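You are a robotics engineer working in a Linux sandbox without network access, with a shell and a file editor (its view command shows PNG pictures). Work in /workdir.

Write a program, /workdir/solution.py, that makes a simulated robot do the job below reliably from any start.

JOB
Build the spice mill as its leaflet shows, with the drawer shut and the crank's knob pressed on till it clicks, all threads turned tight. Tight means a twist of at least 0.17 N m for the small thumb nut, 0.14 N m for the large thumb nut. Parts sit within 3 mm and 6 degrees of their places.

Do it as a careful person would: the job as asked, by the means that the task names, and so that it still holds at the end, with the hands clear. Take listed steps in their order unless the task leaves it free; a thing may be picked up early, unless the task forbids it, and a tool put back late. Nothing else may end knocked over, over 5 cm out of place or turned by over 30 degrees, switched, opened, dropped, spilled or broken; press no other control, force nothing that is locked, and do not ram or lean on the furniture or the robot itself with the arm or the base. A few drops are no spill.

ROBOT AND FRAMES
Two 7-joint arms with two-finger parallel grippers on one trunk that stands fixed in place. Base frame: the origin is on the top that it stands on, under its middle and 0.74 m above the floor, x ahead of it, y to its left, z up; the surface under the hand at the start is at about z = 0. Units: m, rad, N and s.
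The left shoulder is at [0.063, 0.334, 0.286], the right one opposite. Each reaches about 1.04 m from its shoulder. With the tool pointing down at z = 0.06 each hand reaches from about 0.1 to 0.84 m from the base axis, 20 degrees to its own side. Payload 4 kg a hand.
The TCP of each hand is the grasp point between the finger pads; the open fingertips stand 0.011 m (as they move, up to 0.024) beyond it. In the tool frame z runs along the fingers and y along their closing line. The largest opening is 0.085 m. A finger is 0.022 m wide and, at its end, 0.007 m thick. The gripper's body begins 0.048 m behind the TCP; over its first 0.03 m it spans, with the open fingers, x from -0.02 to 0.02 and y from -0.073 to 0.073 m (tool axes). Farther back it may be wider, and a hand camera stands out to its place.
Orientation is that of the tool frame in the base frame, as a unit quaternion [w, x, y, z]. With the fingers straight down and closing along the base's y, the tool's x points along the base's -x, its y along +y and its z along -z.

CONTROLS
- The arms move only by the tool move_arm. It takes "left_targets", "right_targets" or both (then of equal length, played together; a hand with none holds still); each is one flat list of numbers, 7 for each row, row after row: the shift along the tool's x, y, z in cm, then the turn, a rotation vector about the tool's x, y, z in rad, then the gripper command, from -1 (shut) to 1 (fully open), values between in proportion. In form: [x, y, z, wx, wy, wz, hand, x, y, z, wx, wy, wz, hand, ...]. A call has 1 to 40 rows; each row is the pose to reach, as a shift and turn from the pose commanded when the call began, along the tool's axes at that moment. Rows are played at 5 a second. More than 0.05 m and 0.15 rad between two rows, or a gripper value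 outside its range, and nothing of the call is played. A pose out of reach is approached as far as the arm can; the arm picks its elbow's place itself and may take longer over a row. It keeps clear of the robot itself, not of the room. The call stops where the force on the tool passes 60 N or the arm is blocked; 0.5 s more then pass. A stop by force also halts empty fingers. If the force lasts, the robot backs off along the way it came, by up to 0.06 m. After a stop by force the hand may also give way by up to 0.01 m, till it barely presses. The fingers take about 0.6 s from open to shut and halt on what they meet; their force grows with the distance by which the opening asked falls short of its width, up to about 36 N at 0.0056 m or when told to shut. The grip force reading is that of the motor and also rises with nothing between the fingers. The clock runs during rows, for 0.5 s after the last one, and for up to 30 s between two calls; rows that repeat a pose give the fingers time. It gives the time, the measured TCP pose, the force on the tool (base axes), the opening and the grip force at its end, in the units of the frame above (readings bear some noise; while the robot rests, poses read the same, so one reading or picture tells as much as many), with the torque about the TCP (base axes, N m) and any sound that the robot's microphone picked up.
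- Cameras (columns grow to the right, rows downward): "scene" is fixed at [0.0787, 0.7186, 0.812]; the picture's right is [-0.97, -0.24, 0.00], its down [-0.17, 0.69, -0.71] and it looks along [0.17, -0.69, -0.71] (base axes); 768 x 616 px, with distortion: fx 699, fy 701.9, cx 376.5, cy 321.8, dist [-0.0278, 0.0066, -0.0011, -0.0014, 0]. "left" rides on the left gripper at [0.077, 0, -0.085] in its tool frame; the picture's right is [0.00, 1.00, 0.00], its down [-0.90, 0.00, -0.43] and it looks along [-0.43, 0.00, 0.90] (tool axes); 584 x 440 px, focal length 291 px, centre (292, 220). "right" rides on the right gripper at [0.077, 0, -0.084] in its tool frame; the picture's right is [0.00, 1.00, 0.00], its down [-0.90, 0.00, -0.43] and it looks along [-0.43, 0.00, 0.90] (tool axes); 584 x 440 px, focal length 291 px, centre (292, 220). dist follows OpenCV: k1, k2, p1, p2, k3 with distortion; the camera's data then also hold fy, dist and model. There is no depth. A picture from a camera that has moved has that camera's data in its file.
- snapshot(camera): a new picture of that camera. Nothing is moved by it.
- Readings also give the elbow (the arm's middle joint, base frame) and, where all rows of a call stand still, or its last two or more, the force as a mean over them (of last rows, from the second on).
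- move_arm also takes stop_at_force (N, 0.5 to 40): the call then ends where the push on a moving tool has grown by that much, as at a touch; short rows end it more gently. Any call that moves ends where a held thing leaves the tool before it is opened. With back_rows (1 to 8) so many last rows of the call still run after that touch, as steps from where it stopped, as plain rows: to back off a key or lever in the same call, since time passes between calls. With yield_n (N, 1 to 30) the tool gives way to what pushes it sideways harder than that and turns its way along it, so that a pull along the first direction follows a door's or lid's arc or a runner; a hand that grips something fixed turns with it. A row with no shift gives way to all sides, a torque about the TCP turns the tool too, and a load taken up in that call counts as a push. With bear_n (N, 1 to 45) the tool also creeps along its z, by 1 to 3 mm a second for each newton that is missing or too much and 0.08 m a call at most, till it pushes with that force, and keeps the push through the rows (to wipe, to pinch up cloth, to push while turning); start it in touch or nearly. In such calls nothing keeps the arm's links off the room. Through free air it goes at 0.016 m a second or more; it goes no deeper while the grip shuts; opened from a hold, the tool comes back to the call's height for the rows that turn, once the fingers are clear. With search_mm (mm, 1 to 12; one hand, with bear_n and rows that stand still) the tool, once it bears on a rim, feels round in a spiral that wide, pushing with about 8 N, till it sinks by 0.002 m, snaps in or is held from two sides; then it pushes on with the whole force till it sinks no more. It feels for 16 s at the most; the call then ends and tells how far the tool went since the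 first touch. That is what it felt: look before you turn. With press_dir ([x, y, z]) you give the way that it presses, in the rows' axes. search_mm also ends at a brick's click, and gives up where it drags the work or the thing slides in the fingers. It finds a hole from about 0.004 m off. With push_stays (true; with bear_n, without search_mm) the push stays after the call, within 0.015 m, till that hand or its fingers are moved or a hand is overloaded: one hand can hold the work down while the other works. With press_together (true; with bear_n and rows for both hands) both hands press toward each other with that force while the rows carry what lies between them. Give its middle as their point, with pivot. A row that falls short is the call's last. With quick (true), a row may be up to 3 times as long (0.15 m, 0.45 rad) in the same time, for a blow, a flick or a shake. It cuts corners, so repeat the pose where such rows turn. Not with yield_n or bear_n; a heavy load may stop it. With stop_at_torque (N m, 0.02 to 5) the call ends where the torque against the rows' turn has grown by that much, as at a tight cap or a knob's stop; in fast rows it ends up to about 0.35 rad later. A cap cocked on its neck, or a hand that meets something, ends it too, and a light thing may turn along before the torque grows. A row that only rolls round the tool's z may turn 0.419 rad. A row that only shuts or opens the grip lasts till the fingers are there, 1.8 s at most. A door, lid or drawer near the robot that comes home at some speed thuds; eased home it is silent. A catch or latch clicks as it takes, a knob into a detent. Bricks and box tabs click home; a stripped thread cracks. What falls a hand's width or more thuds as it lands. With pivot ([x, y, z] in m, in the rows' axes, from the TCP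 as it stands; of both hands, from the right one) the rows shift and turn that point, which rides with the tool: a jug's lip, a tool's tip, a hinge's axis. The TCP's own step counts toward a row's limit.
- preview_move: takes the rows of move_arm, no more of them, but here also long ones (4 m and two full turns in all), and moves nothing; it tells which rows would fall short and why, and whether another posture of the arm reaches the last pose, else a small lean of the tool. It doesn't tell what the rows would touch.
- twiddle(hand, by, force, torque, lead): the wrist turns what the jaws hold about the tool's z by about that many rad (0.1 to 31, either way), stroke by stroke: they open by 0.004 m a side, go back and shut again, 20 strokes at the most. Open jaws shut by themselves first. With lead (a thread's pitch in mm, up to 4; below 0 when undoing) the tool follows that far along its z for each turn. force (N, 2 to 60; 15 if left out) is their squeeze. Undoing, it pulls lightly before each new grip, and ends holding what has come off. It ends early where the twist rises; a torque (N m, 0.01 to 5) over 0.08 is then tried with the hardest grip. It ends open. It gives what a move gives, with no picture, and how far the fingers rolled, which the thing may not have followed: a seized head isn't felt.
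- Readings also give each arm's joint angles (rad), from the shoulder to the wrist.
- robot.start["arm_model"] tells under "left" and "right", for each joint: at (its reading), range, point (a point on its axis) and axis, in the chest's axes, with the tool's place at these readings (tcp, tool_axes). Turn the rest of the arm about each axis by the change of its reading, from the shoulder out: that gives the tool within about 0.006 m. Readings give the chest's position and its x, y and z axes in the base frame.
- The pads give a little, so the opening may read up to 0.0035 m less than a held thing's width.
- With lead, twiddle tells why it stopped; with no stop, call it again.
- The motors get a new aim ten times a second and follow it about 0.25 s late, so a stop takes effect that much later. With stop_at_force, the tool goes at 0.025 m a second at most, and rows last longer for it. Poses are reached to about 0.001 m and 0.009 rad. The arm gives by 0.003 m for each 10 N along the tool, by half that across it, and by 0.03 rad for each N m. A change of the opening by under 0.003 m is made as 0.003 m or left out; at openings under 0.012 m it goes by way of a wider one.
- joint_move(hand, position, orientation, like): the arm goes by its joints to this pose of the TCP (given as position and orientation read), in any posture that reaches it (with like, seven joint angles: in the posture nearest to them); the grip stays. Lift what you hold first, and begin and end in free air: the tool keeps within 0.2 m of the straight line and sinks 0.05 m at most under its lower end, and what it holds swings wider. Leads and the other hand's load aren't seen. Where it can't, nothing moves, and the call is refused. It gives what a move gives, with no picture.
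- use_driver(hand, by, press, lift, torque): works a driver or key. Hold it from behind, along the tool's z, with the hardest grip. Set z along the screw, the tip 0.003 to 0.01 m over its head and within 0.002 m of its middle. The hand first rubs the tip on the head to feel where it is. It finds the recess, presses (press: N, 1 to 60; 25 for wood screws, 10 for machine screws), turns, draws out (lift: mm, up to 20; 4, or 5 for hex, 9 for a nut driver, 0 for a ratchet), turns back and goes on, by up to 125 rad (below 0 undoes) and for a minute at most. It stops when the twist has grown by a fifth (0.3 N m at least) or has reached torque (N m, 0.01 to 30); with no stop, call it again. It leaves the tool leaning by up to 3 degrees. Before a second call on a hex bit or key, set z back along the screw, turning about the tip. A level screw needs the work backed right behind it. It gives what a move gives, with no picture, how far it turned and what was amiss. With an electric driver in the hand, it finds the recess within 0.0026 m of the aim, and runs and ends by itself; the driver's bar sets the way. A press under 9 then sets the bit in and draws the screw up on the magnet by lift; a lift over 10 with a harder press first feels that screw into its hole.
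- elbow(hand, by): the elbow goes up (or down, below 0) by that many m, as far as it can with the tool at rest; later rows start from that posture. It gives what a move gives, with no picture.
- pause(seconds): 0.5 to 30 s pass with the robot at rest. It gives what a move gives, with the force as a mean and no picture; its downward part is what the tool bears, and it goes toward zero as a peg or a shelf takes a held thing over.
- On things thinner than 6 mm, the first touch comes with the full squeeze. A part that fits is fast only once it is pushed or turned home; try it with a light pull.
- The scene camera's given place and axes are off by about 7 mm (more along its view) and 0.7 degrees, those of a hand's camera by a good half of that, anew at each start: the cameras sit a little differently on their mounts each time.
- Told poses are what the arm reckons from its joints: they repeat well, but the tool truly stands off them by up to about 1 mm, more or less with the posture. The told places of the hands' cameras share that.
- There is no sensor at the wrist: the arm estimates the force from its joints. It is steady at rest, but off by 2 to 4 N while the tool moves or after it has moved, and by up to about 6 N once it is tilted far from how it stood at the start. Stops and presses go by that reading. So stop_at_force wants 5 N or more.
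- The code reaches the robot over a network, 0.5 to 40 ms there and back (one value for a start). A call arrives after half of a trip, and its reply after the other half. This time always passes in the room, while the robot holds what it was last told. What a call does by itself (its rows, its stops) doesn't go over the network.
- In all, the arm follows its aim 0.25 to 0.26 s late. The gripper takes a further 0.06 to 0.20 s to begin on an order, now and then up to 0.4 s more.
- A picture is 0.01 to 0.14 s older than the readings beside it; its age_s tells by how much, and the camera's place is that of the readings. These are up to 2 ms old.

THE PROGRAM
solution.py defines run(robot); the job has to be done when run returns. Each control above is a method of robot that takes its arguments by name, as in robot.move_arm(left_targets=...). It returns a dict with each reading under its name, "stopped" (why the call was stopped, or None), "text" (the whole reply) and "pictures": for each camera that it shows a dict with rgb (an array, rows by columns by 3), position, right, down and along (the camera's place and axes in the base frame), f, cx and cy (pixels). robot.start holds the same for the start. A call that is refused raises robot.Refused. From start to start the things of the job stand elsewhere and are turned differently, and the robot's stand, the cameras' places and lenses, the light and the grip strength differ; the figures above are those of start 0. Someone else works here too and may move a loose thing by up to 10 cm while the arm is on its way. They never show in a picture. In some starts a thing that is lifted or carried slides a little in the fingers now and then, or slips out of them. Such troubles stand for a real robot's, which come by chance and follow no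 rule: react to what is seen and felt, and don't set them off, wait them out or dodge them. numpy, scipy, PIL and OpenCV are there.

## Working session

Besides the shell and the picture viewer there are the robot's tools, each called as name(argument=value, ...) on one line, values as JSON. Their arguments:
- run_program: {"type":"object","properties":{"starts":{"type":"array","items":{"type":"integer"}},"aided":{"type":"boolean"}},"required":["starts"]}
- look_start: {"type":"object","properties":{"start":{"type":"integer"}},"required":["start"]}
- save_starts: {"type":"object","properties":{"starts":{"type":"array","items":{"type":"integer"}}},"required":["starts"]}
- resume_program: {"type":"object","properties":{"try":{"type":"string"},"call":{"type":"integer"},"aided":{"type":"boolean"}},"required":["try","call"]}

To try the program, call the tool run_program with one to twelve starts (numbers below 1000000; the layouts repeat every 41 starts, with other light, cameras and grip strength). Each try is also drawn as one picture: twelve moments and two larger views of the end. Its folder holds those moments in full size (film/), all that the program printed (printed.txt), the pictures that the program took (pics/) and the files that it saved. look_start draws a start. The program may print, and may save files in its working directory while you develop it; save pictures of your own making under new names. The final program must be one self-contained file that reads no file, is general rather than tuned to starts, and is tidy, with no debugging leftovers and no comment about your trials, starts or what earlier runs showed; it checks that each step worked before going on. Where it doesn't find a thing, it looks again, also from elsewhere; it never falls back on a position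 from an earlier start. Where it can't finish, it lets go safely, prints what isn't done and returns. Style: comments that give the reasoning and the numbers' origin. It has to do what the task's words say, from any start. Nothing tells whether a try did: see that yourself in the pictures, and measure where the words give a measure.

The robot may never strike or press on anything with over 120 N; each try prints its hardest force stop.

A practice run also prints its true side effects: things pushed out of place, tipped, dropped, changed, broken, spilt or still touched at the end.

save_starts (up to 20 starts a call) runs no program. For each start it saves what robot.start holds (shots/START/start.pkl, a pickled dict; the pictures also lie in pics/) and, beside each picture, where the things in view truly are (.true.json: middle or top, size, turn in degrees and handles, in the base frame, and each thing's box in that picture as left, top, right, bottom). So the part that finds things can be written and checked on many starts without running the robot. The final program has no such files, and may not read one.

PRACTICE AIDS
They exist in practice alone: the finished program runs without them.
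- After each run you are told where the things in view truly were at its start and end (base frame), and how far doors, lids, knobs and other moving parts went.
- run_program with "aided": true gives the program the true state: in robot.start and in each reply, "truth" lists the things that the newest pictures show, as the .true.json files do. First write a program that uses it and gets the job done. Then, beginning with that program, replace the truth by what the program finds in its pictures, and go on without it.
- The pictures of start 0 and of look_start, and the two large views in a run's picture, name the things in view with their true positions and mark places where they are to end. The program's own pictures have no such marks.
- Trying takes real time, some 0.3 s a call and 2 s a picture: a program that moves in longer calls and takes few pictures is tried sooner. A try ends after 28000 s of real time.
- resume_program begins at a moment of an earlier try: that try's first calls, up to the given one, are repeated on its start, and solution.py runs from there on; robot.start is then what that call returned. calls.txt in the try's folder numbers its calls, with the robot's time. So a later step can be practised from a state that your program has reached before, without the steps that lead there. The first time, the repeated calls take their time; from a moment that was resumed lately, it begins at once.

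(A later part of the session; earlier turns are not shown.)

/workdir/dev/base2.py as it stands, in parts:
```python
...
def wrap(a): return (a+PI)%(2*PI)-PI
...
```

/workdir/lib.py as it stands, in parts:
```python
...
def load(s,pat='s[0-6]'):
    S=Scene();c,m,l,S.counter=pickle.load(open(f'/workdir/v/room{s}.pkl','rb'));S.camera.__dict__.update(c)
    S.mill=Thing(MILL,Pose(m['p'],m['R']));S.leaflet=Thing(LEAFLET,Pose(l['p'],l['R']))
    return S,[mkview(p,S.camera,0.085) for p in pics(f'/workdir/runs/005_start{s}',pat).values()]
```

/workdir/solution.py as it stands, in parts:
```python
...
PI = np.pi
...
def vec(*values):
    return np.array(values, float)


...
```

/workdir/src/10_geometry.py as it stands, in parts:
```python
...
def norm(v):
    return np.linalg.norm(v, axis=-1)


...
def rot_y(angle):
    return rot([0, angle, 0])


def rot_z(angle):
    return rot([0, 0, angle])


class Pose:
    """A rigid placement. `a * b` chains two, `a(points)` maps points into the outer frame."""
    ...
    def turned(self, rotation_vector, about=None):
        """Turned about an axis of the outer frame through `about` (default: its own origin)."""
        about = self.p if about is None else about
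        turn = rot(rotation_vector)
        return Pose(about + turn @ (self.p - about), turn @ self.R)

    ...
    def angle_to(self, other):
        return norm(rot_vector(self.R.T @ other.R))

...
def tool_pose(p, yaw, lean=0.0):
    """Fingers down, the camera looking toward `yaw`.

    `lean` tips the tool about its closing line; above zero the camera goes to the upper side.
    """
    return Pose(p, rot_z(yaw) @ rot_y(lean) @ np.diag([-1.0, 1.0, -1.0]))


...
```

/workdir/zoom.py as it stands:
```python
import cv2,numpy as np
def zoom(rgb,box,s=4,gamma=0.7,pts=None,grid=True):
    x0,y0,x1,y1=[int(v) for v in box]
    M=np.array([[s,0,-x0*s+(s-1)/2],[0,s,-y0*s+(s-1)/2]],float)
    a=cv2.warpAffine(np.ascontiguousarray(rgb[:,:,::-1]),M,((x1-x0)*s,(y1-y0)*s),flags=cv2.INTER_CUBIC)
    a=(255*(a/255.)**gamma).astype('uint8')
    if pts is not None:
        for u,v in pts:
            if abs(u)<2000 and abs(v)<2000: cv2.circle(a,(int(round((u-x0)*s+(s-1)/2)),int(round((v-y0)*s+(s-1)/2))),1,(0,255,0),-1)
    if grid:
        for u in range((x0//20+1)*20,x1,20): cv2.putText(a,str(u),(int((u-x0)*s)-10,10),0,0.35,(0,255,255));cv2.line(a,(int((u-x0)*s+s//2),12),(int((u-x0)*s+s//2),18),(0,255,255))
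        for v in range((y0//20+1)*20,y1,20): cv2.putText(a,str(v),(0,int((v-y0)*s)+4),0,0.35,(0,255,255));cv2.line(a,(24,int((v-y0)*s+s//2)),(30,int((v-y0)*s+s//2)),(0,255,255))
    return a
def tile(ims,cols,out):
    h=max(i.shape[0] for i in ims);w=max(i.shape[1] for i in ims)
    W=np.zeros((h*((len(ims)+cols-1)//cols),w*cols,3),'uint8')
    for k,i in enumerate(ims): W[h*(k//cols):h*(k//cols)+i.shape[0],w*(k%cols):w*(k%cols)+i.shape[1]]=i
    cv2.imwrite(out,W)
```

```bash
cd /workdir && cat lib.py && cat t17.py t18.py && cat dev/arm0.py dev/kin.py
```

```text
import glob,pickle,json,time,sys
for f in sorted(glob.glob('/workdir/src/*.py')): exec(compile(open(f).read(),f,'exec'))
from zoom import zoom,tile
np.set_printoptions(suppress=True,linewidth=220,precision=3)
def pics(d,pat='[sm][0-9]'): return {f.split('/')[-1][:-4]:pickle.load(open(f,'rb')) for f in sorted(glob.glob(f'{d}/{pat}.pkl'))}
TN={'mill drawer':DRAWER,'lower burr':LOWER_BURR,'copper bush':BUSH,'upper burr':UPPER_BURR,'green burr ring':RING,'hopper':HOPPER,'pillar':PILLAR,'red fibre washer':WASHER,'hopper lid':LID,'crank':CRANK,'steel collar':COLLAR,'small thumb nut':SMALL_NUT,'large thumb nut':LARGE_NUT,'crank knob':KNOB}
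def truth(start):
    out=[]
    for f in glob.glob(f'/workdir/shots/{start%41}/pics/*.true.json'):
        for t in json.load(open(f))['things']:
            if t['name'] in TN and not any(u['name']==t['name'] and u['centre']==t['centre'] for u in out): out.append(t)
    res=[]
    for t in out:
        k=TN[t['name']];yaw=np.radians(t['yaw'])+(PI/2 if k is DRAWER else 0)
        R=rot_z(yaw)
        if k is KNOB: R=R@rot_y(PI/2)
        p=vec(*t['centre'])-R@k.middle
        if k is not KNOB: p[2]=0
        res.append(Thing(k,Pose(p,R)))
    return res
def draw(view,things,screens=(),s=2,box=None,gamma=.7):
    pts=[view.outline(t.shape,t.pose,[u for u in screens if u is not t]).pixels for t in things]
    pts=np.vstack(pts)
    if box is None: box=(0,0,584,440)
    if box=='auto': box=(*(pts.min(0)-12),*(pts.max(0)+12))
    if s is None: s=max(1,int(420/max(box[2]-box[0],box[3]-box[1])))
    rgb=view.rgb.copy();rgb[view.open==0]=rgb[view.open==0]*0.7+(0,0,40)
    return zoom(rgb,box,s,gamma,pts,grid=False)
def mkview(p,cam,gap=None):
    V=View(p,cam,p.get('gap',0.085) if gap is None else gap);V.rgb=p['rgb'];return V
CAL=pickle.load(open('/workdir/cal.pkl','rb'))
def tabletint(V):
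    G=level_shifts(.2,.01)*(1,1.5,0)+(.3,-.1,0);px=V.project(G);px=px[look_up(V.open,px)>0]
    return np.median(look_up(tint(V.smooth),px),0)
def setup(s,pat='s[0-9]'):
    c=CAL[s];cam=Camera();cam.fix=c[:6];cam.slack=2
    Vs=[mkview(p,cam,0.085) for p in pics(f'/workdir/runs/005_start{s}',pat).values()];cam.table=tabletint(Vs[0])
    return cam,Vs,Thing(MILL,Pose((c[6],c[7],0),rot_z(c[8])))
def compare(S,s):
    T=truth(s);out=[]
    for p in S.parts:
        c=[t for t in T if t.shape is p.kind]
        if p.pose is None: out.append(f'{p.kind.name} MISSING q={getattr(p,"quality",0):.2f}');continue
        if not c: out.append(f'{p.kind.name}:{getattr(p,"quality",0):.2f} ?');continue
        t=min(c,key=lambda t:norm(t.middle-p.middle));e=norm((t.middle-p.middle)[:2])*1e3
        tu=p.kind.turns or (1 if p.kind is KNOB else 0);ye=np.degrees(wrap(t.pose.yaw-p.pose.yaw,2*PI/tu)) if tu else 0
        out.append(f'{p.kind.name[:9]}:{getattr(p,"quality",0):.2f}'+(f' **{e:.1f}mm {ye:.0f}deg' if e>1.6 or abs(ye)>3 else ''))
    return ' | '.join(out)
def load(s,pat='s[0-6]'):
    S=Scene();c,m,l,S.counter=pickle.load(open(f'/workdir/v/room{s}.pkl','rb'));S.camera.__dict__.update(c)
    S.mill=Thing(MILL,Pose(m['p'],m['R']));S.leaflet=Thing(LEAFLET,Pose(l['p'],l['R']))
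    return S,[mkview(p,S.camera,0.085) for p in pics(f'/workdir/runs/005_start{s}',pat).values()]
exec(open('lib.py').read())
for s in map(int,sys.argv[1:]):
    P=pics(f'runs/005_start{s}','s[0-6]');S=Scene();Vs=[mkview(p,S.camera,0.085) for p in P.values()];t=time.time();S.find_mill(Vs[0]);S.calibrate(Vs);t1=time.time()
    ok=S.find_room(Vs);t2=time.time();L=S.mill.pose.inverse()*S.leaflet.pose
    print(s,ok,'leaflet',L.p,round(L.yaw,3),match(LEAFLET,S.leaflet.pose,Vs,[S.mill]),'counter',round(S.counter-S.mill.pose.p[1],4))
    S.find_parts(Vs);print(compare(S,s),'\n  times',np.diff([t,t1,t2,time.time()]))
    pickle.dump((S.camera.__dict__,S.mill.pose.__dict__,S.leaflet.pose.__dict__,S.counter),open(f'v/room{s}.pkl','wb'))
    tile([draw(V,S.things(),S.things(),1) for V in Vs[1:]],3,f'v/d{s}.png')
exec(open('lib.py').read())
ims=[]
for s,kind in ((0,PILLAR),(7,CRANK),(16,CRANK),(16,PILLAR),(17,RING),(22,PILLAR),(16,COLLAR)):
    S,Vs=load(s);masks=S.masks(Vs)
    main=kind.solids[0].points;size=min(np.ptp(main[:,0]),np.ptp(main[:,1]))/2
    sp=np.array(spots(kind.solids[0].finish,.7*main[:,2].max(),size,S.zone,Vs,masks))
    for t in truth(s):
        if t.shape is kind:
            P=fit(kind,t.pose,Vs,S.things());d=norm(sp[:,:2]-t.middle[:2])
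            print(s,kind.name,len(sp),'seed dist %.0f rank %d'%(d.min()*1e3,d.argmin()),np.round(match(kind,P,Vs,S.things()),2),scan(kind,P,np.zeros((1,3)),Vs,masks))
            for V in sorted(Vs,key=lambda V:-V.outline(kind,P).share)[:2]:
                c=V.project(t.middle);a=V.rgb.copy();m=V.colours['table']>0;a[m]=a[m]*.8+(0,0,50);ims.append(zoom(a,(c[0]-50,c[1]-40,c[0]+50,c[1]+40),3,.8,None,False))
tile(ims,5,'v/a.png')
import pickle,time
def read_pose(reply,hand='right'):
    w,x,y,z=reply[hand+'_orientation']
    return Pose(reply[hand+'_position'],Rotation.from_quat([x,y,z,w]).as_matrix())
LOG=open('log.txt','w')
def log(*a): print(*a,file=LOG,flush=True)
np.set_printoptions(suppress=True,linewidth=220,precision=4)
class Arm:
    def __init__(s,robot,hand='right',model=None):
        s.robot=robot;s.hand=hand;s.reply=robot.start;s.grip=robot.start[hand+'_finger_gap']/0.0425-1
        s.grip=min(1,s.grip)
        s.chain=Chain((model or robot.start['arm_model'])[hand],np.array(robot.start['chest position']))
    @property
    def pose(s): return read_pose(s.reply,s.hand)
    @property
    def q(s): return np.array(s.reply[s.hand+'_joint angles'])
    def call(s,name,tag='',**k):
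        r=s.reply=getattr(s.robot,name)(**k);h=s.hand
        log(name,tag,{a:b for a,b in k.items() if 'targets' not in a and a not in('position','orientation','like','hand')},'t',r['clock'],'p',r[h+'_position'],'st',r['stopped'],'F',r[h+'_contact_force'],r[h+'_ft_torque'],'gap',r[h+'_finger_gap'],r[h+'_finger_force'],'q',np.round(s.q,2),{k:v for k,v in r.items() if not k.startswith(('left_','right_','chest','text','pict','stopped','clock','left joints','right joints','truth'))})
        return r
    def play(s,poses,grips=None,**k):
        inv=s.pose.inverse();rows=[]
        for j,P in enumerate(poses):
            d=inv*P;rows+=[*(d.p*100),*rot_vector(d.R),s.grip if grips is None else grips[j]]
        if grips is not None: s.grip=grips[-1]
        r=s.call('move_arm',**{s.hand+'_targets':[float(x) for x in rows]},**k)
        log('   err',np.round((s.pose.p-poses[-1].p)*1000,1),np.round(rot_vector(s.pose.R@poses[-1].R.T),3))
        return r
    def line(s,P,step=0.04,turn=0.13,hold=0,**k):
        A=s.pose;n=max(1,int(np.ceil(max(norm(P.p-A.p)/step,A.angle_to(P)/turn))));n=min(n,40-hold)
        return s.play([A.toward(P,i/n) for i in range(1,n+1)]+[P]*hold,**k)
    def jaws(s,gap,n=1):
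        s.grip=float(np.clip(gap/0.0425-1,-1,1))
        return s.call('move_arm','jaws',**{s.hand+'_targets':[0,0,0,0,0,0,s.grip]*n})
    def jump(s,P,like=None):
        q=s.chain.solve(P) if like is None else like
        x,y,z,w=Rotation.from_matrix(P.R).as_quat()
        k={} if q is None else dict(like=[float(v) for v in q])
        r=s.call('joint_move',hand=s.hand,position=[float(v) for v in P.p],orientation=[float(v) for v in (w,x,y,z)],**k)
        log('   like',None if q is None else np.round(q,2),'err',np.round((s.pose.p-P.p)*1000,1),np.round(rot_vector(s.pose.R@P.R.T),3))
        return r
    def snap(s,name=None,cam=None,**extra):
        cam=cam or s.hand
        pic=dict(s.robot.snapshot(camera=cam)['pictures'][cam]);pic['gap']=s.reply[s.hand+'_finger_gap'];pic.update(extra)
        if name:
            pickle.dump(pic,open(name+'.pkl','wb'));cv2.imwrite(name+'.png',pic['rgb'][:,:,::-1])
        return pic
def look_pose(eye,target,up=UP):
    """tool pose whose camera sits at eye, looking at target, picture upright"""
    a=np.array(target,float)-eye;a/=norm(a);r=np.cross(a,up);r/=norm(r);d=np.cross(a,r)
    c,s_=np.cos(.4445),np.sin(.4445)
    M=Pose((0.078,0.0018,-0.0846),np.array([[0,1,0],[-c,0,-s_],[-s_,0,c]]).T)
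    return Pose(eye,np.array([r,d,a]).T)*M.inverse()
class Chain:
    """One arm's joints, for working out postures; the model is good to about 6 mm."""
    def __init__(self, model, chest):
        self.at = np.array(model['at'])
        self.limits = np.array(model['range'])
        self.points = np.array(model['point']) + chest
        self.axes = np.array(model['axis'])
        self.axes /= norm(self.axes)[:, None]
        u,_,v=np.linalg.svd(np.array(model['tool_axes']).T)
        self.tool = Pose(model['tcp'] + chest, u@v)
        self.wrist_length = norm(self.points[5] - self.tool.p)
        self.shoulder = np.r_[self.points[0][:2], self.points[1][2]]
    def links(self, q):
        frames, frame = [], Pose()
        for point, axis, angle in zip(self.points, self.axes, q - self.at):
            frame = frame * Pose().turned(axis * angle, point)
            frames.append(frame)
        return frames
    def place(self, q):
        f = self.links(q)
        return f[6] * self.tool, f[3](self.points[3]), f[5](self.points[5])
    def solve(self, pose, roll=0.0):
        wrist = pose.p - self.wrist_length * pose.R[:, 2]
        d = wrist - self.shoulder
        a, b, c = 0.421, 0.314, norm(d)
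        if not 0.24 < c < 0.733: return None
        bend = np.arccos((c*c - a*a - b*b) / (2*a*b))
        q = vec(np.arctan2(d[1], d[0]), np.arccos(d[2]/c) - np.arctan2(b*np.sin(bend), a + b*np.cos(bend)), roll, bend, 0, 0, 0)
        for _ in range(12):
            f = self.links(q)
            w = f[3](self.points[5])
            if norm(w - wrist) < 2e-4: break
            J = np.array([np.cross(f[i].R @ self.axes[i], w - f[i](self.points[i])) for i in (0, 1, 3)]).T
            q[[0, 1, 3]] += np.clip(np.linalg.solve(J.T@J+1e-6*np.eye(3), J.T@(wrist - w)),-.5,.5)
        else: return None
        a5, a6 = f[4].R @ self.axes[4], f[4].R @ self.axes[5]
        B = np.array([np.cross(a6, a5), a6, a5]).T
        e = Rotation.from_matrix(B.T @ pose.R @ (f[6].R@self.tool.R).T @ B).as_euler('ZYZ')
        if abs(e[0]) > PI/2: e = vec(wrap(e[0] + PI), -e[1], wrap(e[2] + PI))
        q[4:] = e
        return q
```

```bash
cd /workdir && cat dev/e6.py && ls runs && head -c 3000 runs/013_*/log.txt
```

```text
def tip(g): return 0.011+np.sqrt(0.05715**2-(g/2-0.005)**2)-0.0436
M=Pose((0.34385,-0.05697,0),rot_z(0.0015))
def at(p,yaw,lean,g,back=0.0):
    T=tool_pose(p,yaw,lean);return T.shifted(-T.R[:,2]*(tip(g)-back))
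def truth(R,name,near):
    r=R.robot.snapshot(camera='right');t=r['truth'];t=t['things'] if isinstance(t,dict) else t
    c=[x for x in t if x['name']==name];c.sort(key=lambda x:norm(vec(*x['centre'][:2])-near))
    log('truth',c[0] if c else None);return c[0] if c else None
def hover(R,T,z=0.27): R.jump(Pose((*T.p[:2],z),T.R))
NAMES=dict(lburr='lower burr',bush='copper bush',uburr='upper burr',pillar='pillar',ring='green burr ring',drawer='mill drawer',hopper='hopper',washer='red fibre washer',snut='small thumb nut',lnut='large thumb nut',lid='hopper lid',crank='crank',collar='steel collar',knob='crank knob')
def pick(R,name,P,local,yaw,g,lean=0,back=0.0,op=0.014,z=0.27):
    for k in range(3):
        T=at(P(vec(*local)),yaw,lean,g,back);hover(R,T)
        t=truth(R,NAMES[name.rstrip('12')],P.p[:2]) if k else None
        if t and name not in('crank','drawer','knob'): P=Pose((*t['centre'][:2],P.p[2]),P.R)
        H=pick1(R,name,P,local,yaw,g,lean,back,op,z)
        if R.reply['right_finger_gap']>0.004: return H
def pick1(R,name,P,local,yaw,g,lean=0,back=0.0,op=0.014,z=0.27):
    T=at(P(vec(*local)),yaw,lean,g,back)
    hover(R,T);R.jaws(min(g+op,0.085))
    R.line(T.raised(0.06));R.line(T.raised(0.015),step=0.015)
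    R.line(T,step=0.005);R.jaws(0)
    G=R.pose;log('#### grip',name,R.reply['right_finger_gap'],R.reply['right_contact_force'])
    R.line(T.raised(0.02),step=0.01);R.line(Pose((*T.p[:2],z),T.R))
    
    return G.inverse()*P
def insert(R,name,H,goal,entry,g,low=0.0,probe=0.007,z=0.27,release=True):
    T=lambda dz,d=0:goal.shifted(d+dz*UP)*H.inverse()
    e=entry-goal.p[2]
    hover(R,T(0),max(z,T(e+0.02).p[2]));R.line(T(e+0.012));R.snap(name+'_hover')
    for k,d in enumerate([vec(0,0,0)]+[0.002*vec(np.cos(a),np.sin(a),0) for a in np.arange(6)*PI/3]):
        R.line(T(e+0.003,d),step=0.004);r=R.line(T(max(e-probe,low),d),step=0.001,stop_at_force=6)
        log('#### ins',name,k,np.round(((R.pose*H).p-goal.p)*1000,1),bool(r['stopped']))
        if not r['stopped'] or not release: break
    if not release: return
    d=(R.pose*H).p-goal.p;d[2]=0
    if e-probe>low+0.006: R.line(T(low+0.005,d),step=0.005,stop_at_force=10)
    r=R.line(T(low-0.004,d),step=0.001,stop_at_force=6)
    log('#### seat',name,np.round((R.pose*H).p*1000,1),bool(r['stopped']))
    R.jaws(g+0.01);R.line(Pose((*R.pose.p[:2],z),R.pose.R),step=0.02);R.snap(name+'_done')
def P(x,y,yaw=0): return Pose((x,y,0),rot_z(np.radians(yaw)))
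def G(y,z,yaw): return M*Pose((0,y,z),rot_z(yaw))
def drawer(R):
    D=P(0.228,0.168,116);a=np.radians(116)
    H=pick(R,'drawer',D,(0,-0.022,0.016),a+PI/2,0.055,z=0.27)
    T=lambda x,z:M*Pose((x,0,z),rot_z(-PI/2))*H.inverse()
    hover(R,T(-0.095,0),0.27);R.line(T(-0.095,0.12));R.snap('drawer_hover')
    R.line(T(-0.095,0.06),step=0.02)
    R.line(T(-0.095,0.016),step=0.01,stop_at_force=8);R.snap('drawer_front')
    R.line(T(-0.050,0.016),step=0.003,stop_at_force=8)
    R.line(T(-0.050,0.008),step=0.001,stop_at_force=5);log('#### drawer floor',(M.inverse()*R.pose*H).p)
    R.jaws(0.07);R.line(R.pose.raised(0.07),step=0.02);R.snap('drawer_half');R.jaws(0)
    Q=lambda x,z:at(M(vec(x,0,z)),0,0,0)
    R.line(Q(-0.115,0.09));R.line(Q(-0.115,0.028),step=0.01);R.line(Q(-0.075,0.028),step=0.004,stop_at_force=25)
    R.line(Q(-0.060,0.028),step=0.001,stop_at_force=15);log('#### drawer shut',M.inverse()(R.pose.p))
    R.line(Q(-0.09,0.028));R.line(Q(-0.09,0.2));R.snap('drawer_done');truth(R,'mill drawer',(0.34,-0.057))
def nut(R,name,P0,g,y,entry,seat,torque):
    H=pick(R,name,P0,(0,0,0.004),0.3 if P0.p[1]>0 else 0.3,g)
    insert(R,name,H,G(y,seat,0),entry,g,release=False)
    F=Pose(R.pose.p,R.pose.R)
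    for j in range(2):
        R.play([R.pose*Pose((0,0,0),rot_z(0.2*i)) for i in range(1,13)],bear_n=4);log('#### first',(R.pose*H).p,R.reply['right_contact_force'],R.reply['right_ft_torque'])
    r=R.line(R.pose.raised(0.004),step=0.0005,stop_at_force=5);log('#### pull',(R.pose*H).p,r['stopped'],r['right_contact_force'])
    for k in range(4):
        r=R.call('twiddle',hand='right',by=25,force=15,torque=torque,lead=1.0);log(r['text'][:600]);R.snap(name+'_tw%d'%k)
        log('#### nut',name,(R.pose*H).p,{k:v for k,v in r.items() if not k.startswith(('left','right_','chest','text','pict','clock','truth'))})
        truth(R,'small thumb nut' if g<0.03 else 'large thumb nut',M(vec(0,y,0))[:2])
        if r['stopped']: break
    R.line(Pose((*R.pose.p[:2],0.28),R.pose.R),step=0.02)
def run(robot):
    R=Arm(robot);L=Arm(robot,'left')
    L.jump(tool_pose((0.25,0.6,0.45),0))
    H=pick(R,'lburr',P(0.155,-0.204),(0,0,0.006),0.2,0.045,0.45);insert(R,'lburr',H,G(0,0.066,-0.6),0.2027,0.045)
    H=pick(R,'bush',P(0.431,-0.26),(0,0,0.0055),-0.4,0.018,0.45);insert(R,'bush',H,G(0,0.080,0),0.2027,0.018)
    H=pick(R,'uburr',P(0.244,-0.009,52),(0,0,0.087),np.radians(52+180),0.0136);insert(R,'uburr',H,G(0,0.080,PI),0.2027,0.0136,z=0.36)
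    H=pick(R,'pillar1',P(0.247,-0.095),(0,0,0.016),0,0.018);insert(R,'pillar1',H,G(-0.078,0.066,0),0.1296,0.018)
    H=pick(R,'pillar2',P(0.426,-0.012),(0,0,0.016),PI,0.018);insert(R,'pillar2',H,G(0.078,0.066,0),0.1296,0.018)
    H=pick(R,'ring',P(0.46,-0.33),(0,0,0.02),0.6,0.058,0.45);insert(R,'ring',H,G(0,0.066,-0.6),0.2027,0.058)
    H=pick(R,'hopper',P(0.378,0.215,-83),(0,0,0.028),np.radians(-83),0.08,op=0.005);insert(R,'hopper',H,G(0,0.1025,-PI/2),0.2027,0.08,z=0.3)
    H=pick(R,'washer1',P(0.235,0.082),(0,0,0.0015),0,0.022);insert(R,'washer1',H,G(-0.078,0.111,0),0.1296,0.022)
    H=pick(R,'washer2',P(0.478,0.079),(0,0,0.0015),PI,0.022);insert(R,'washer2',H,G(0.078,0.111,0),0.1296,0.022)
    nut(R,'snut1',P(0.182,0.076),0.0234,-0.078,0.1296,0.119,0.22)
    H=pick(R,'lid',P(0.448,-0.121),(0,0,0.012),PI,0.034);insert(R,'lid',H,G(0,0.1435,0),0.2027,0.034)
    c=P(0.366,-0.284,71)*Pose((-0.0405,0,0))
    H=pick(R,'crank',c,(0.002,0,0.0015),np.radians(71+180),0.029);insert(R,'crank',H,G(0,0.166,-PI/2),0.2027,0.029)
    H=pick(R,'collar',P(0.249,-0.28),(0,0,0.0055),-0.4,0.026,0.45);insert(R,'collar',H,G(0,0.182,0),0.2027,0.026)
    nut(R,'lnut',P(0.251,-0.157),0.0334,0,0.2027,0.19,0.19)
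    K=Pose((0.183,-0.325,0.013),rot_z(np.radians(32))@rot_y(PI/2))*Pose((0,0,-0.0175))
    H=pick(R,'knob',K,(0.003,0,0.020),np.radians(32),0.026,PI/4,back=0.008)
    A=G(-0.085,0.174,PI/2);insert(R,'knob',H,A,0.1935,0.026,low=0.008,probe=0.005)
    R.jaws(0);T=at(A(vec(0,0,0.05)),PI/2,0,0);hover(R,T,0.3);R.line(T)
    for f in (10,20,35):
        r=R.line(at(A(vec(0,0,0.02)),PI/2,0,0),step=0.001,stop_at_force=f);log('#### press',f,R.pose.p[2]-tip(0),r['stopped'],r.get('heard'))
    R.line(R.pose.raised(0.08));R.snap('end')
003_start0
004_start0
005_start0
005_start16
005_start17
005_start22
005_start5
005_start7
006_start0
007_start0
008_start0
009_start0
010_start0
011_start0
012_start0
013_start123
013_start41
013_start82
==> runs/013_start123/log.txt <==
joint_move  {} t 13.8 p [0.2497, 0.5997, 0.4499] st None F [0.2, -0.2, 0.6] [0.19, 0.0, 0.01] gap 0.0852 0.0 q [-0.89  0.04  0.08  1.36 -0.    1.74 -2.17] {}
   like [-0.96  0.05  0.    1.35 -0.    1.74 -2.18] err [-0.3 -0.3 -0.1] [-0.002 -0.002 -0.004]
joint_move  {} t 16.1 p [0.1637, -0.2022, 0.2699] st None F [0.6, -0.7, -0.1] [-0.06, -0.08, -0.11] gap 0.0852 0.1 q [ 0.38  0.03 -0.2   2.07 -0.16  1.47  2.81] {}
   like [ 0.57  0.02  0.    2.07 -0.16  1.47  2.82] err [-0.6 -0.1 -0.1] [ 0.001 -0.002 -0.001]
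joint_move  {} t 17.3 p [0.164, -0.2021, 0.27] st None F [0.8, -0.6, -0.1] [-0.06, -0.07, -0.11] gap 0.0852 0.1 q [ 0.38  0.03 -0.2   2.07 -0.16  1.47  2.81] {}
   like [ 0.57  0.02  0.    2.07 -0.16  1.47  2.82] err [-0.3  0.   0. ] [ 0.001 -0.002 -0.001]
move_arm jaws {} t 18.2 p [0.164, -0.2021, 0.27] st None F [0.8, -0.6, -0.1] [-0.06, -0.06, -0.1] gap 0.0592 0.0 q [ 0.38  0.03 -0.2   2.07 -0.16  1.47  2.81] {}
move_arm  {} t 19.9 p [0.1641, -0.2027, 0.086] st None F [0.3, -0.5, -1.2] [-0.15, -0.19, -0.24] gap 0.0592 0.0 q [ 0.4   0.47 -0.22  2.37 -0.12  0.73  2.82] {}
   err [-0.2 -0.6  0.4] [ 0.     0.    -0.001]
move_arm  {} t 21.2 p [0.164, -0.2021, 0.0398] st None F [1.2, -1.3, -1.1] [0.03, 0.03, -0.15] gap 0.0592 0.1 q [ 0.34  0.64 -0.31  2.39  0.    0.55  2.7 ] {}
   err [-0.3  0.  -0.8] [-0.002  0.004 -0.   ]
move_arm  {} t 22.4 p [0.1645, -0.2021, 0.0257] st None F [-0.1, -1.2, -0.4] [0.15, -0.24, -0.09] gap 0.0592 0.0 q [ 0.34  0.7  -0.32  2.39  0.04  0.49  2.67] {}
   err [0.2 0.  0.1] [-0.002  0.002 -0.   ]
move_arm jaws {} t 24.0 p [0.1646, -0.2021, 0.0256] st None F [-0.3, -0.7, -0.3] [0.05, -0.24, -0.09] gap 0.0449 40.8 q [ 0.34  0.7  -0.32  2.39  0.04  0.5   2.67] {}
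#### grip lburr 0.0449 [-0.3, -0.7, -0.3]
move_arm  {} t 25.1 p [0.1645, -0.2021, 0.0461] st None F [1.2, -0.6, -3.7] [-0.09, 0.09, -0.1] gap 0.0449 41.0 q [ 0.31  0.62 -0.35  2.4   0.02  0.56  2.68] {}
   err [0.2 0.  0.5] [ 0.007 -0.006 -0.   ]
move_arm  {} t 27.0 p [0.1636, -0.2011, 0.2705] st None F [0.4, -0.4, -2.5] [-0.05, -0.03, -0.07] gap 0.0449 40.8 q [ 0.11  0.04 -0.49  2.06 -0.15  1.47  2.79] {}
   err [-0.7  1.   0.5] [-0.006  0.001  0.001]
joint_move  {} t 29.1 p [0.353, -0.0601, 0.2701] st None F [2.7, -0.6, -2.2] [-0.1, 0.12, -0.1] gap 0.0449 40.5 q [ 0.51  0.44  0.05  1.52 -0.36  1.5   2.37] {}
   like [ 0.48  0.44  0.    1.52 -0.34  1.49  2.35] err [0.1 0.7 0.1] [0.001 0.002 0.002]
move_arm  {} t 29.9 p [0.3533, -0.0616, 0.2404] st None F [2.2, 0.4, -2.3] [-0.06, 0.04, 0.0] gap 0.0449 41.0 q [ 0.5   0.47  0.04  1.58 -0.36  1.41  2.39] {}
   err [ 0.4 -0.8  0.1] [ 0.001 -0.002 -0.004]
move_arm  {} t 31.1 p [0.3518, -0.0612, 0.2309] st None F [2.1, -0.9, -1.5] [0.01, -0.03, -0.11] gap 0.0449 40.6 q [ 0.5   0.48  0.04  1.59 -0.36  1.39  2.4 ] {}
   err [-1.1 -0.4 -0.4] [-0.003 -0.001  0.005]
move_arm  {'stop_at_force': 6} t 33.6 p [0.3536, -0.0606, 0.2213] st None F [2.3, -1.3, -1.0] [0.07, -0.23, 0.0] gap 0.0449 40.5 q [ 0.5   0.49  0.03  1.6  -
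==> runs/013_start41/log.txt <==
joint_move  {} t 14.2 p [0.2496, 0.5999, 0.45] st None F [-1.4, -1.4, 3.5] [0.44, -0.44, 0.18] gap 0.0853 0.1 q [-0.73  0.04  0.25  1.36 -0.01  1.74 -2.16] {}
   like [-0.96  0.05  0.    1.35 -0.    1.74 -2.18] err [-0.4 -0.1  0. ] [-0.004 -0.002 -0.002]
joint_move  {} t 18.5 p [0.1643, -0.2023, 0.2702] st None F [0.7, 0.2, 1.0] [0.0, 0.0, 0.06] gap 0.0853 0.2 q [ 0.44  0.03 -0.14  2.07 -0.16  1.47  2.82] {}
   like [ 0.57  0.02  0.    2.07 -0.16  1.47  2.82] err [ 0.  -0.2  0.2] [ 0.001 -0.004  0.001]
joint_move  {} t 19.3 p [0.1644, -0.2022, 0.2702] st None F [0.7, 0.1, 1.0] [0.01, 0.0, 0.06] gap 0.0853 0.0 q [ 0.44  0.03 -0.14  2.07 -0.16  1.47  2.82] {}
   like [ 0.57  0.02  0.    2.07 -0.16  1.47  2.82] err [ 0.1 -0.1  0.2] [ 0.001 -0.002  0.003]
move_arm jaws {} t 20.2 p [0.1644, -0.2022, 0.2701] st None F [0.7, 0.1, 1.0] [0.01, 0.01, 0.06] gap 0.059 0.1 q [ 0.44  0.03 -0.14  2.07 -0.16  1.47  2.82] {}
move_arm  {} t 21.9 p [0.1631, -0.2029, 0.0858] st None F [-0.9, 0.6, -0.1] [-0.15, -0.13, 0.18] gap 0.059 0.0 q [ 0.47  0.47 -0.13  2.37 -0.17  0.74  2.88] {}
   err [-1.2 -0.8  0.2] [-0.005  0.005 -0.004]
move_arm  {} t 23.2 p [0.1648, -0.2015, 0.04] st None F [-0.1, -0.4, 2.5] [0.06, -0.17, 0.12] gap 0.059 0.1 q [ 0.39  0.63 -0.24  2.39 -0.08  0.55  2.8 ] {}
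   err [ 0.5  0.6 -0.6] [ 0.002  0.    -0.001]
move_arm  {} t 24.3 p [0.1647, -0.2017, 0.0261] st None F [2.5, 0.7, 1.4] [-0.06, 0.17, 0.13] gap 0.059 0.0 q [ 0.36  0.69 -0.29  2.4   0.    0.49  2.72] {}
   err [0.4 0.4 0.5] [ 0.002  0.    -0.003]
move_arm jaws {} t 26.0 p [0.1647, -0.2018, 0.0262] st None F [1.7, 1.7, 0.6] [-0.33, 0.16, 0.23] gap 0.0446 35.8 q [ 0.36  0.68 -0.29  2.4   0.    0.49  2.71] {}
#### grip lburr 0.0446 [1.7, 1.7, 0.6]
move_arm  {} t 26.9 p [0.1639, -0.2025, 0.0457] st None F [0.6, -0.3, -0.4] [0.01, -0.03, -0.01] gap 0.0446 35.4 q [ 0.34  0.62 -0.31  2.39 -0.01  0.57  2.71] {}
   err [-0.4 -0.4  0.1] [-0.001  0.004 -0.005]
move_arm  {} t 28.6 p [0.1638, -0.2032, 0.2706] st None F [0.8, 1.9, -1.2] [-0.26, 0.08, 0.2] gap 0.0446 36.0 q [ 0.15  0.04 -0.43  2.06 -0.15  1.47  2.81] {}
   err [-0.5 -1.1  0.6] [ 0.003 -0.002  0.003]
joint_move  {} t 30.7 p [0.353, -0.0601, 0.2697] st None F [0.4, -0.4, -1.2] [-0.1, 0.0, 0.04] gap 0.0446 35.2 q [ 0.51  0.44  0.04  1.51 -0.35  1.5   2.36] {}
   like [ 0.48  0.44  0.    1.52 -0.34  1.49  2.34] err [-0.1  0.5 -0.3] [-0.004  0.002  0.004]
move_arm  {} t 31.5 p [0.3532, -0.0618, 0.2413] st None F [-0.9, 0.7, 1.0] [-0.3, -0.27, 0.08] gap 0.0446 36.1 q [ 0.5   0.46  0.03  1.58 -0.35  1.41  2.39] {}
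   err [ 0.1 -1.2  0.4] [ 0.003 -0.003 -0.006]
move_arm  {} t 32.6 p [0.353, -0.0596, 0.2318] st None F [2.8, 0.0, -0.4] [-0.18, 0.28, 0.18] gap 0.0446 36.0 q [ 0.5   0.48  0.03  1.59 -0.35  1.39  2.4 ] {}
   err [-0.1  1.  -0.1] [ 0.002 -0.001  0.005]
move_arm  {'stop_at_force': 6} t 35.2 p [0.3537, -0.0607, 0.222] st None F [-0.1, 0.0, -1.2] [-0.27, -0.13, 0.21] gap 0.0446 35.9 q [ 0.49  0.48  0.02  1.61 -0.35  1.36  2.4 ] {}
 
==> runs/013_start82/log.txt <==
joint_move  {} t 14.1 p [0.2504, 0.5999, 0.4498] st None F [0.5, -2.2, 0.2] [0.22, 0.02, -0.01] gap 0.0851 0.1 q [-0.87  0.05  0.1   1.35 -0.    1.74 -2.17] {}
   like [-0.96  0.05  0.    1.35  0.    1.74 -2.18] err [ 0.4 -0.1 -0.2] [-0.002  0.    -0.004]
joint_move  {} t 16.5 p [0.1641, -0.202, 0.2698] st None F [0.0, -0.4, -0.1] [-0.06, 0.0, 0.13] gap 0.0851 0.0 q [ 0.54  0.02 -0.04  2.07 -0.16  1.47  2.82] {}
   like [ 0.57  0.03  0.    2.07 -0.16  1.47  2.82] err [-0.2  0.1 -0.2] [ 0.002 -0.002 -0.003]
joint_move  {} t 17.2 p [0.1644, -0.202, 0.2698] st None F [0.0, -0.4, 0.0] [-0.08, -0.02, 0.12] gap 0.0851 0.0 q [ 0.54  0.02 -0.04  2.07 -0.16  1.47  2.82] {}
   like [ 0.57  0.03  0.    2.07 -0.16  1.47  2.82] err [ 0.1  0.1 -0.2] [ 0.002 -0.002 -0.003]
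move_arm jaws {} t 18.1 p [0.1644, -0.202, 0.2698] st None F [0.0, -0.4, 0.0] [-0.07, 0.0, 0.12] gap 0.0591 0.1 q [ 0.54  0.02 -0.04  2.07 -0.16  1.47  2.82] {}
move_arm  {} t 19.8 p [0.1634, -0.2031, 0.0856] st None F [-1.5, -0.8, 0.3] [0.02, -0.29, -0.03] gap 0.0591 0.1 q [ 0.48  0.46 -0.13  2.37 -0.17  0.74  2.88] {}
   err [-0.9 -1.  -0. ] [-0.004  0.002 -0.002]
move_arm  {} t 20.9 p [0.1645, -0.2018, 0.0411] st None F [-0.9, -0.6, -0.5] [-0.15, -0.14, 0.11] gap 0.0591 0.1 q [ 0.36  0.64 -0.29  2.39 -0.02  0.55  2.73] {}
   err [0.2 0.3 0.5] [-0.004 -0.     0.008]
move_arm  {} t 22.1 p [0.1645, -0.2015, 0.0252] st None F [0.0, 0.4, 0.7] [-0.15, -0.2, 0.11] gap 0.0591 0.0 q [ 0.34  0.7  -0.31  2.4   0.03  0.48  2.69] {}
   err [ 0.2  0.6 -0.4] [ 0.006  0.001 -0.002]
move_arm jaws {} t 23.8 p [0.1647, -0.2015, 0.0251] st None F [-0.2, 1.0, 0.4] [-0.26, -0.23, 0.15] gap 0.0449 36.6 q [ 0.34  0.7  -0.31  2.4   0.03  0.48  2.69] {}
#### grip lburr 0.0449 [-0.2, 1.0, 0.4]
move_arm  {} t 24.9 p [0.1639, -0.2022, 0.0455] st None F [-0.5, 0.7, -1.6] [-0.16, -0.24, 0.09] gap 0.0449 36.5 q [ 0.33  0.62 -0.34  2.39  0.02  0.56  2.68] {}
   err [-0.4 -0.1 -0.1] [-0.004 -0.004 -0.002]
move_arm  {} t 26.6 p [0.165, -0.2036, 0.2709] st None F [-0.6, 1.2, -2.8] [-0.29, -0.16, 0.04] gap 0.0449 36.7 q [ 0.12  0.04 -0.46  2.06 -0.15  1.47  2.8 ] {}
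   err [ 0.7 -1.5  0.9] [ 0.     0.004 -0.001]
joint_move  {} t 28.6 p [0.3538, -0.0602, 0.2699] st None F [-1.8, 1.1, -1.2] [-0.48, -0.46, 0.06] gap 0.0449 36.6 q [ 0.44  0.44 -0.04  1.52 -0.33  1.48  2.33] {}
   like [ 0.48  0.44  0.    1.52 -0.35  1.49  2.35] err [ 0.5  0.2 -0.1] [-0.003  0.001 -0.001]
move_arm  {} t 29.3 p [0.3527, -0.0604, 0.2398] st None F [0.0, 1.6, -0.4] [-0.38, -0.25, 0.38] gap 0.0449 36.8 q [ 0.44  0.47 -0.05  1.58 -0.33  1.4   2.37] {}
   err [-0.6 -0.   0. ] [0.004 0.002 0.002]
move_arm  {} t 30.4 p [0.3532, -0.0606, 0.2306] st None F [0.0, 0.9, -0.3] [-0.46, -0.37, 0.33] gap 0.0449 36.7 q [ 0.44  0.48 -0.05  1.59 -0.33  1.37  2.36] {}
   err [-0.1 -0.2 -0.2] [-0.005 -0.001  0.002]
move_arm  {'stop_at_force': 6} t 32.9 p [0.354, -0.0608, 0.221] st None F [-0.3, 0.8, 0.2] [-0.42, -0.37, 0.29] gap 0.0449 37.2 q [ 0.43  0.49 -0.06  1.61 -
```

```bash
cd /workdir && python3 -c "
import pickle,numpy as np
np.set_printoptions(suppress=True,precision=4,linewidth=200)
s=pickle.load(open('shots/0/start.pkl','rb'))
m=s['arm_model']['right']
for k,v in m.items(): print(k,np.array(v).tolist() if k!='note' else v)
print([k for k in s.keys()])
print(s['chest position'])
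"; ls runs/013_start41 runs/013_start41/film | head -80 | tr '\n' ' '
```

```text
at [1.27357, -0.16284, 0.69464, 1.62926, 0.10559, 1.63764, 2.56406]
range [[-3.05433, 3.05433], [-2.19911, 2.19911], [-3.05433, 3.05433], [0.03491, 2.53073], [-3.05433, 3.05433], [-2.04204, 2.04204], [-3.05433, 3.05433]]
point [[0.06, -0.33, -0.1283], [0.0651, -0.3316, 0.0], [0.0612, -0.366, 0.2076], [0.0478, -0.3934, 0.4159], [0.2184, -0.2744, 0.4305], [0.3068, -0.2164, 0.4375], [0.3068, -0.2165, 0.2701]]
axis [[0.0, 0.0, 1.0], [-0.9562, 0.2928, 0.0], [0.0475, 0.155, -0.9868], [-0.5496, 0.8289, 0.1038], [-0.8354, -0.5456, -0.0667], [-0.5467, 0.8373, -0.0014], [-0.0006, 0.0013, 1.0]]
slides [False, False, False, False, False, False, False]
tcp [0.3069, -0.2167, 0.128]
tool_axes [[-1.0, -0.0008, -0.0006], [-0.0008, 1.0, -0.0013], [0.0006, -0.0013, -1.0]]
['stopped', 'text', 'clock', 'left_position', 'left_orientation', 'left_contact_force', 'left_ft_torque', 'left_finger_gap', 'left_finger_force', 'left_joint angles', 'left_elbow', 'right_position', 'right_orientation', 'right_contact_force', 'right_ft_torque', 'right_finger_gap', 'right_finger_force', 'right_joint angles', 'right_elbow', 'chest position', 'chest axes', 'pictures', 'arm_model']
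[-0.0001, 0.0003, 0.2857]
runs/013_start41: bush_done.pkl bush_done.png bush_hover.pkl bush_hover.png calls.txt collar_done.pkl collar_done.png collar_hover.pkl collar_hover.png crank_done.pkl crank_done.png crank_hover.pkl crank_hover.png end.pkl end.png film.png hopper_done.pkl hopper_done.png hopper_hover.pkl hopper_hover.png knob_done.pkl knob_done.png knob_hover.pkl knob_hover.png lburr_done.pkl lburr_done.png lburr_hover.pkl lburr_hover.png lid_done.pkl lid_done.png lid_hover.pkl lid_hover.png lnut_hover.pkl lnut_hover.png lnut_tw0.pkl lnut_tw0.png lnut_tw1.pkl lnut_tw1.png lnut_tw2.pkl lnut_tw2.png log.txt pillar1_done.pkl pillar1_done.png pillar1_hover.pkl pillar1_hover.png pillar2_done.pkl pillar2_done.png pillar2_hover.pkl pillar2_hover.png printed.txt ring_done.pkl ring_done.png ring_hover.pkl ring_hover.png snut1_hover.pkl snut1_hover.png snut1_tw0.pkl snut1_tw0.png snut1_tw1.pkl snut1_tw1.png snut1_tw2.pkl snut1_tw2.png solution.py uburr_done.pkl uburr_done.png uburr_hover.pkl uburr_hover.png washer1_done.pkl washer1_done.png washer1_hover.pkl washer1_hover.png washer2_done.pkl washer2_done.png washer2_hover.pkl washer2_hover.png ls: cannot access 'runs/013_start41/film': No such file or directory
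```

View /workdir/start0/pics/000_scene.png

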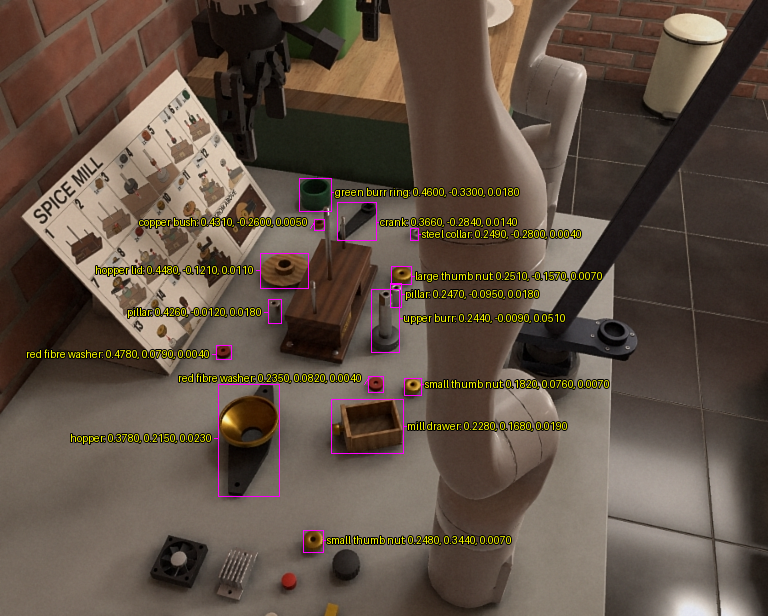

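```bash
cd /workdir && export OMP_NUM_THREADS=1 OPENBLAS_NUM_THREADS=1 && cat > t19.py <<'E'
exec(open('lib.py').read())
s=pickle.load(open('shots/0/start.pkl','rb'));m=s['arm_model']['right'];chest=vec(*s['chest position'])
def fk(q):
    F=Pose()
    for p,a,d in zip(m['point'],m['axis'],q-vec(*m['at'])):
        a=vec(*a);F=F*Pose().turned(a/norm(a)*d,vec(*p)+chest)
    u,_,v=np.linalg.svd(np.array(m['tool_axes']).T)
    return F*Pose(vec(*m['tcp'])+chest,u@v)
def ik(T,off):
    d=T.p-0.3095*T.R[:,2]-(0.06,-0.33,0.2857)
    r=np.sqrt(d[0]**2+d[1]**2-off**2);a,b=0.4208,0.3143;c=np.hypot(r,d[2])
    q1=np.arctan2(d[1],d[0])+np.arctan2(off,r)
    q4=np.arccos((c*c-a*a-b*b)/(2*a*b));q2=np.arctan2(r,d[2])-np.arctan2(b*np.sin(q4),a+b*np.cos(q4))
    W=(rot_z(q1)@rot_y(q2+q4)).T@T.R@rot_z(PI)
    e=Rotation.from_matrix(W).as_euler('ZYZ')
    if abs(e[0])>PI/2: e=vec(wrap(e[0]+PI),-e[1],wrap(e[2]+PI))
    return vec(q1,q2,0,q4,-e[0],e[1],-e[2])
rng=np.random.default_rng(0)
for off in (0.0246,0,-0.0246):
    E=[]
    for i in range(200):
        T=tool_pose((rng.uniform(.3,.5),rng.uniform(-.6,.1),rng.uniform(0,.3)),rng.uniform(-3,3),rng.uniform(-.4,.4))
        q=ik(T,off)
        if np.isnan(q).any(): continue
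        F=fk(q);E.append((norm(F.p-T.p),F.angle_to(T)))
    print(off,np.max(E,0),len(E))
print(ik(tool_pose((0.35,-0.25,0.35),0),0.0246))
for k in range(0,40,8):
    s=pickle.load(open(f'shots/{k}/start.pkl','rb'));print(s['chest position'],s['arm_model']['right']['point'][0],s['right_position'],s['right_joint angles'],s['left_position'])
E
python3 t19.py 2>&1 | grep -v Warn
```

```text
0.0246 [0.026 0.   ] 200
0 [0.002 0.   ] 200
-0.0246 [0.023 0.   ] 200
[ 0.351 -0.026  0.     1.746 -0.     1.421  2.791]
[-0.0001, 0.0003, 0.2857] [0.06, -0.33, -0.1283] [0.307, -0.2167, 0.4138] [1.274, -0.162, 0.695, 1.628, 0.106, 1.637, 2.564] [0.3676, 0.0778, 0.4028]
[-0.0001, 0.0, 0.2858] [0.06, -0.33, -0.1283] [0.346, -0.4186, 0.4519] [-0.278, -0.023, 0.026, 1.419, 0.0, 1.749, -2.838] [0.4592, -0.021, 0.3629]
[-0.0001, -0.0001, 0.2858] [0.06, -0.33, -0.1283] [0.3316, -0.3189, 0.3958] [1.796, -0.555, 1.002, 1.691, 0.468, 1.752, 2.361] [0.3759, -0.0124, 0.4435]
[0.0001, -0.0001, 0.2858] [0.06, -0.33, -0.1283] [0.3406, -0.5067, 0.4045] [-0.358, 0.035, 0.218, 1.511, -0.007, 1.595, -2.566] [0.3716, -0.0592, 0.4629]
[0.0, 0.0, 0.2857] [0.06, -0.33, -0.1283] [0.3578, -0.5147, 0.3871] [-0.173, 0.08, 0.429, 1.524, -0.033, 1.545, -2.539] [0.3696, -0.0708, 0.3979]
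```

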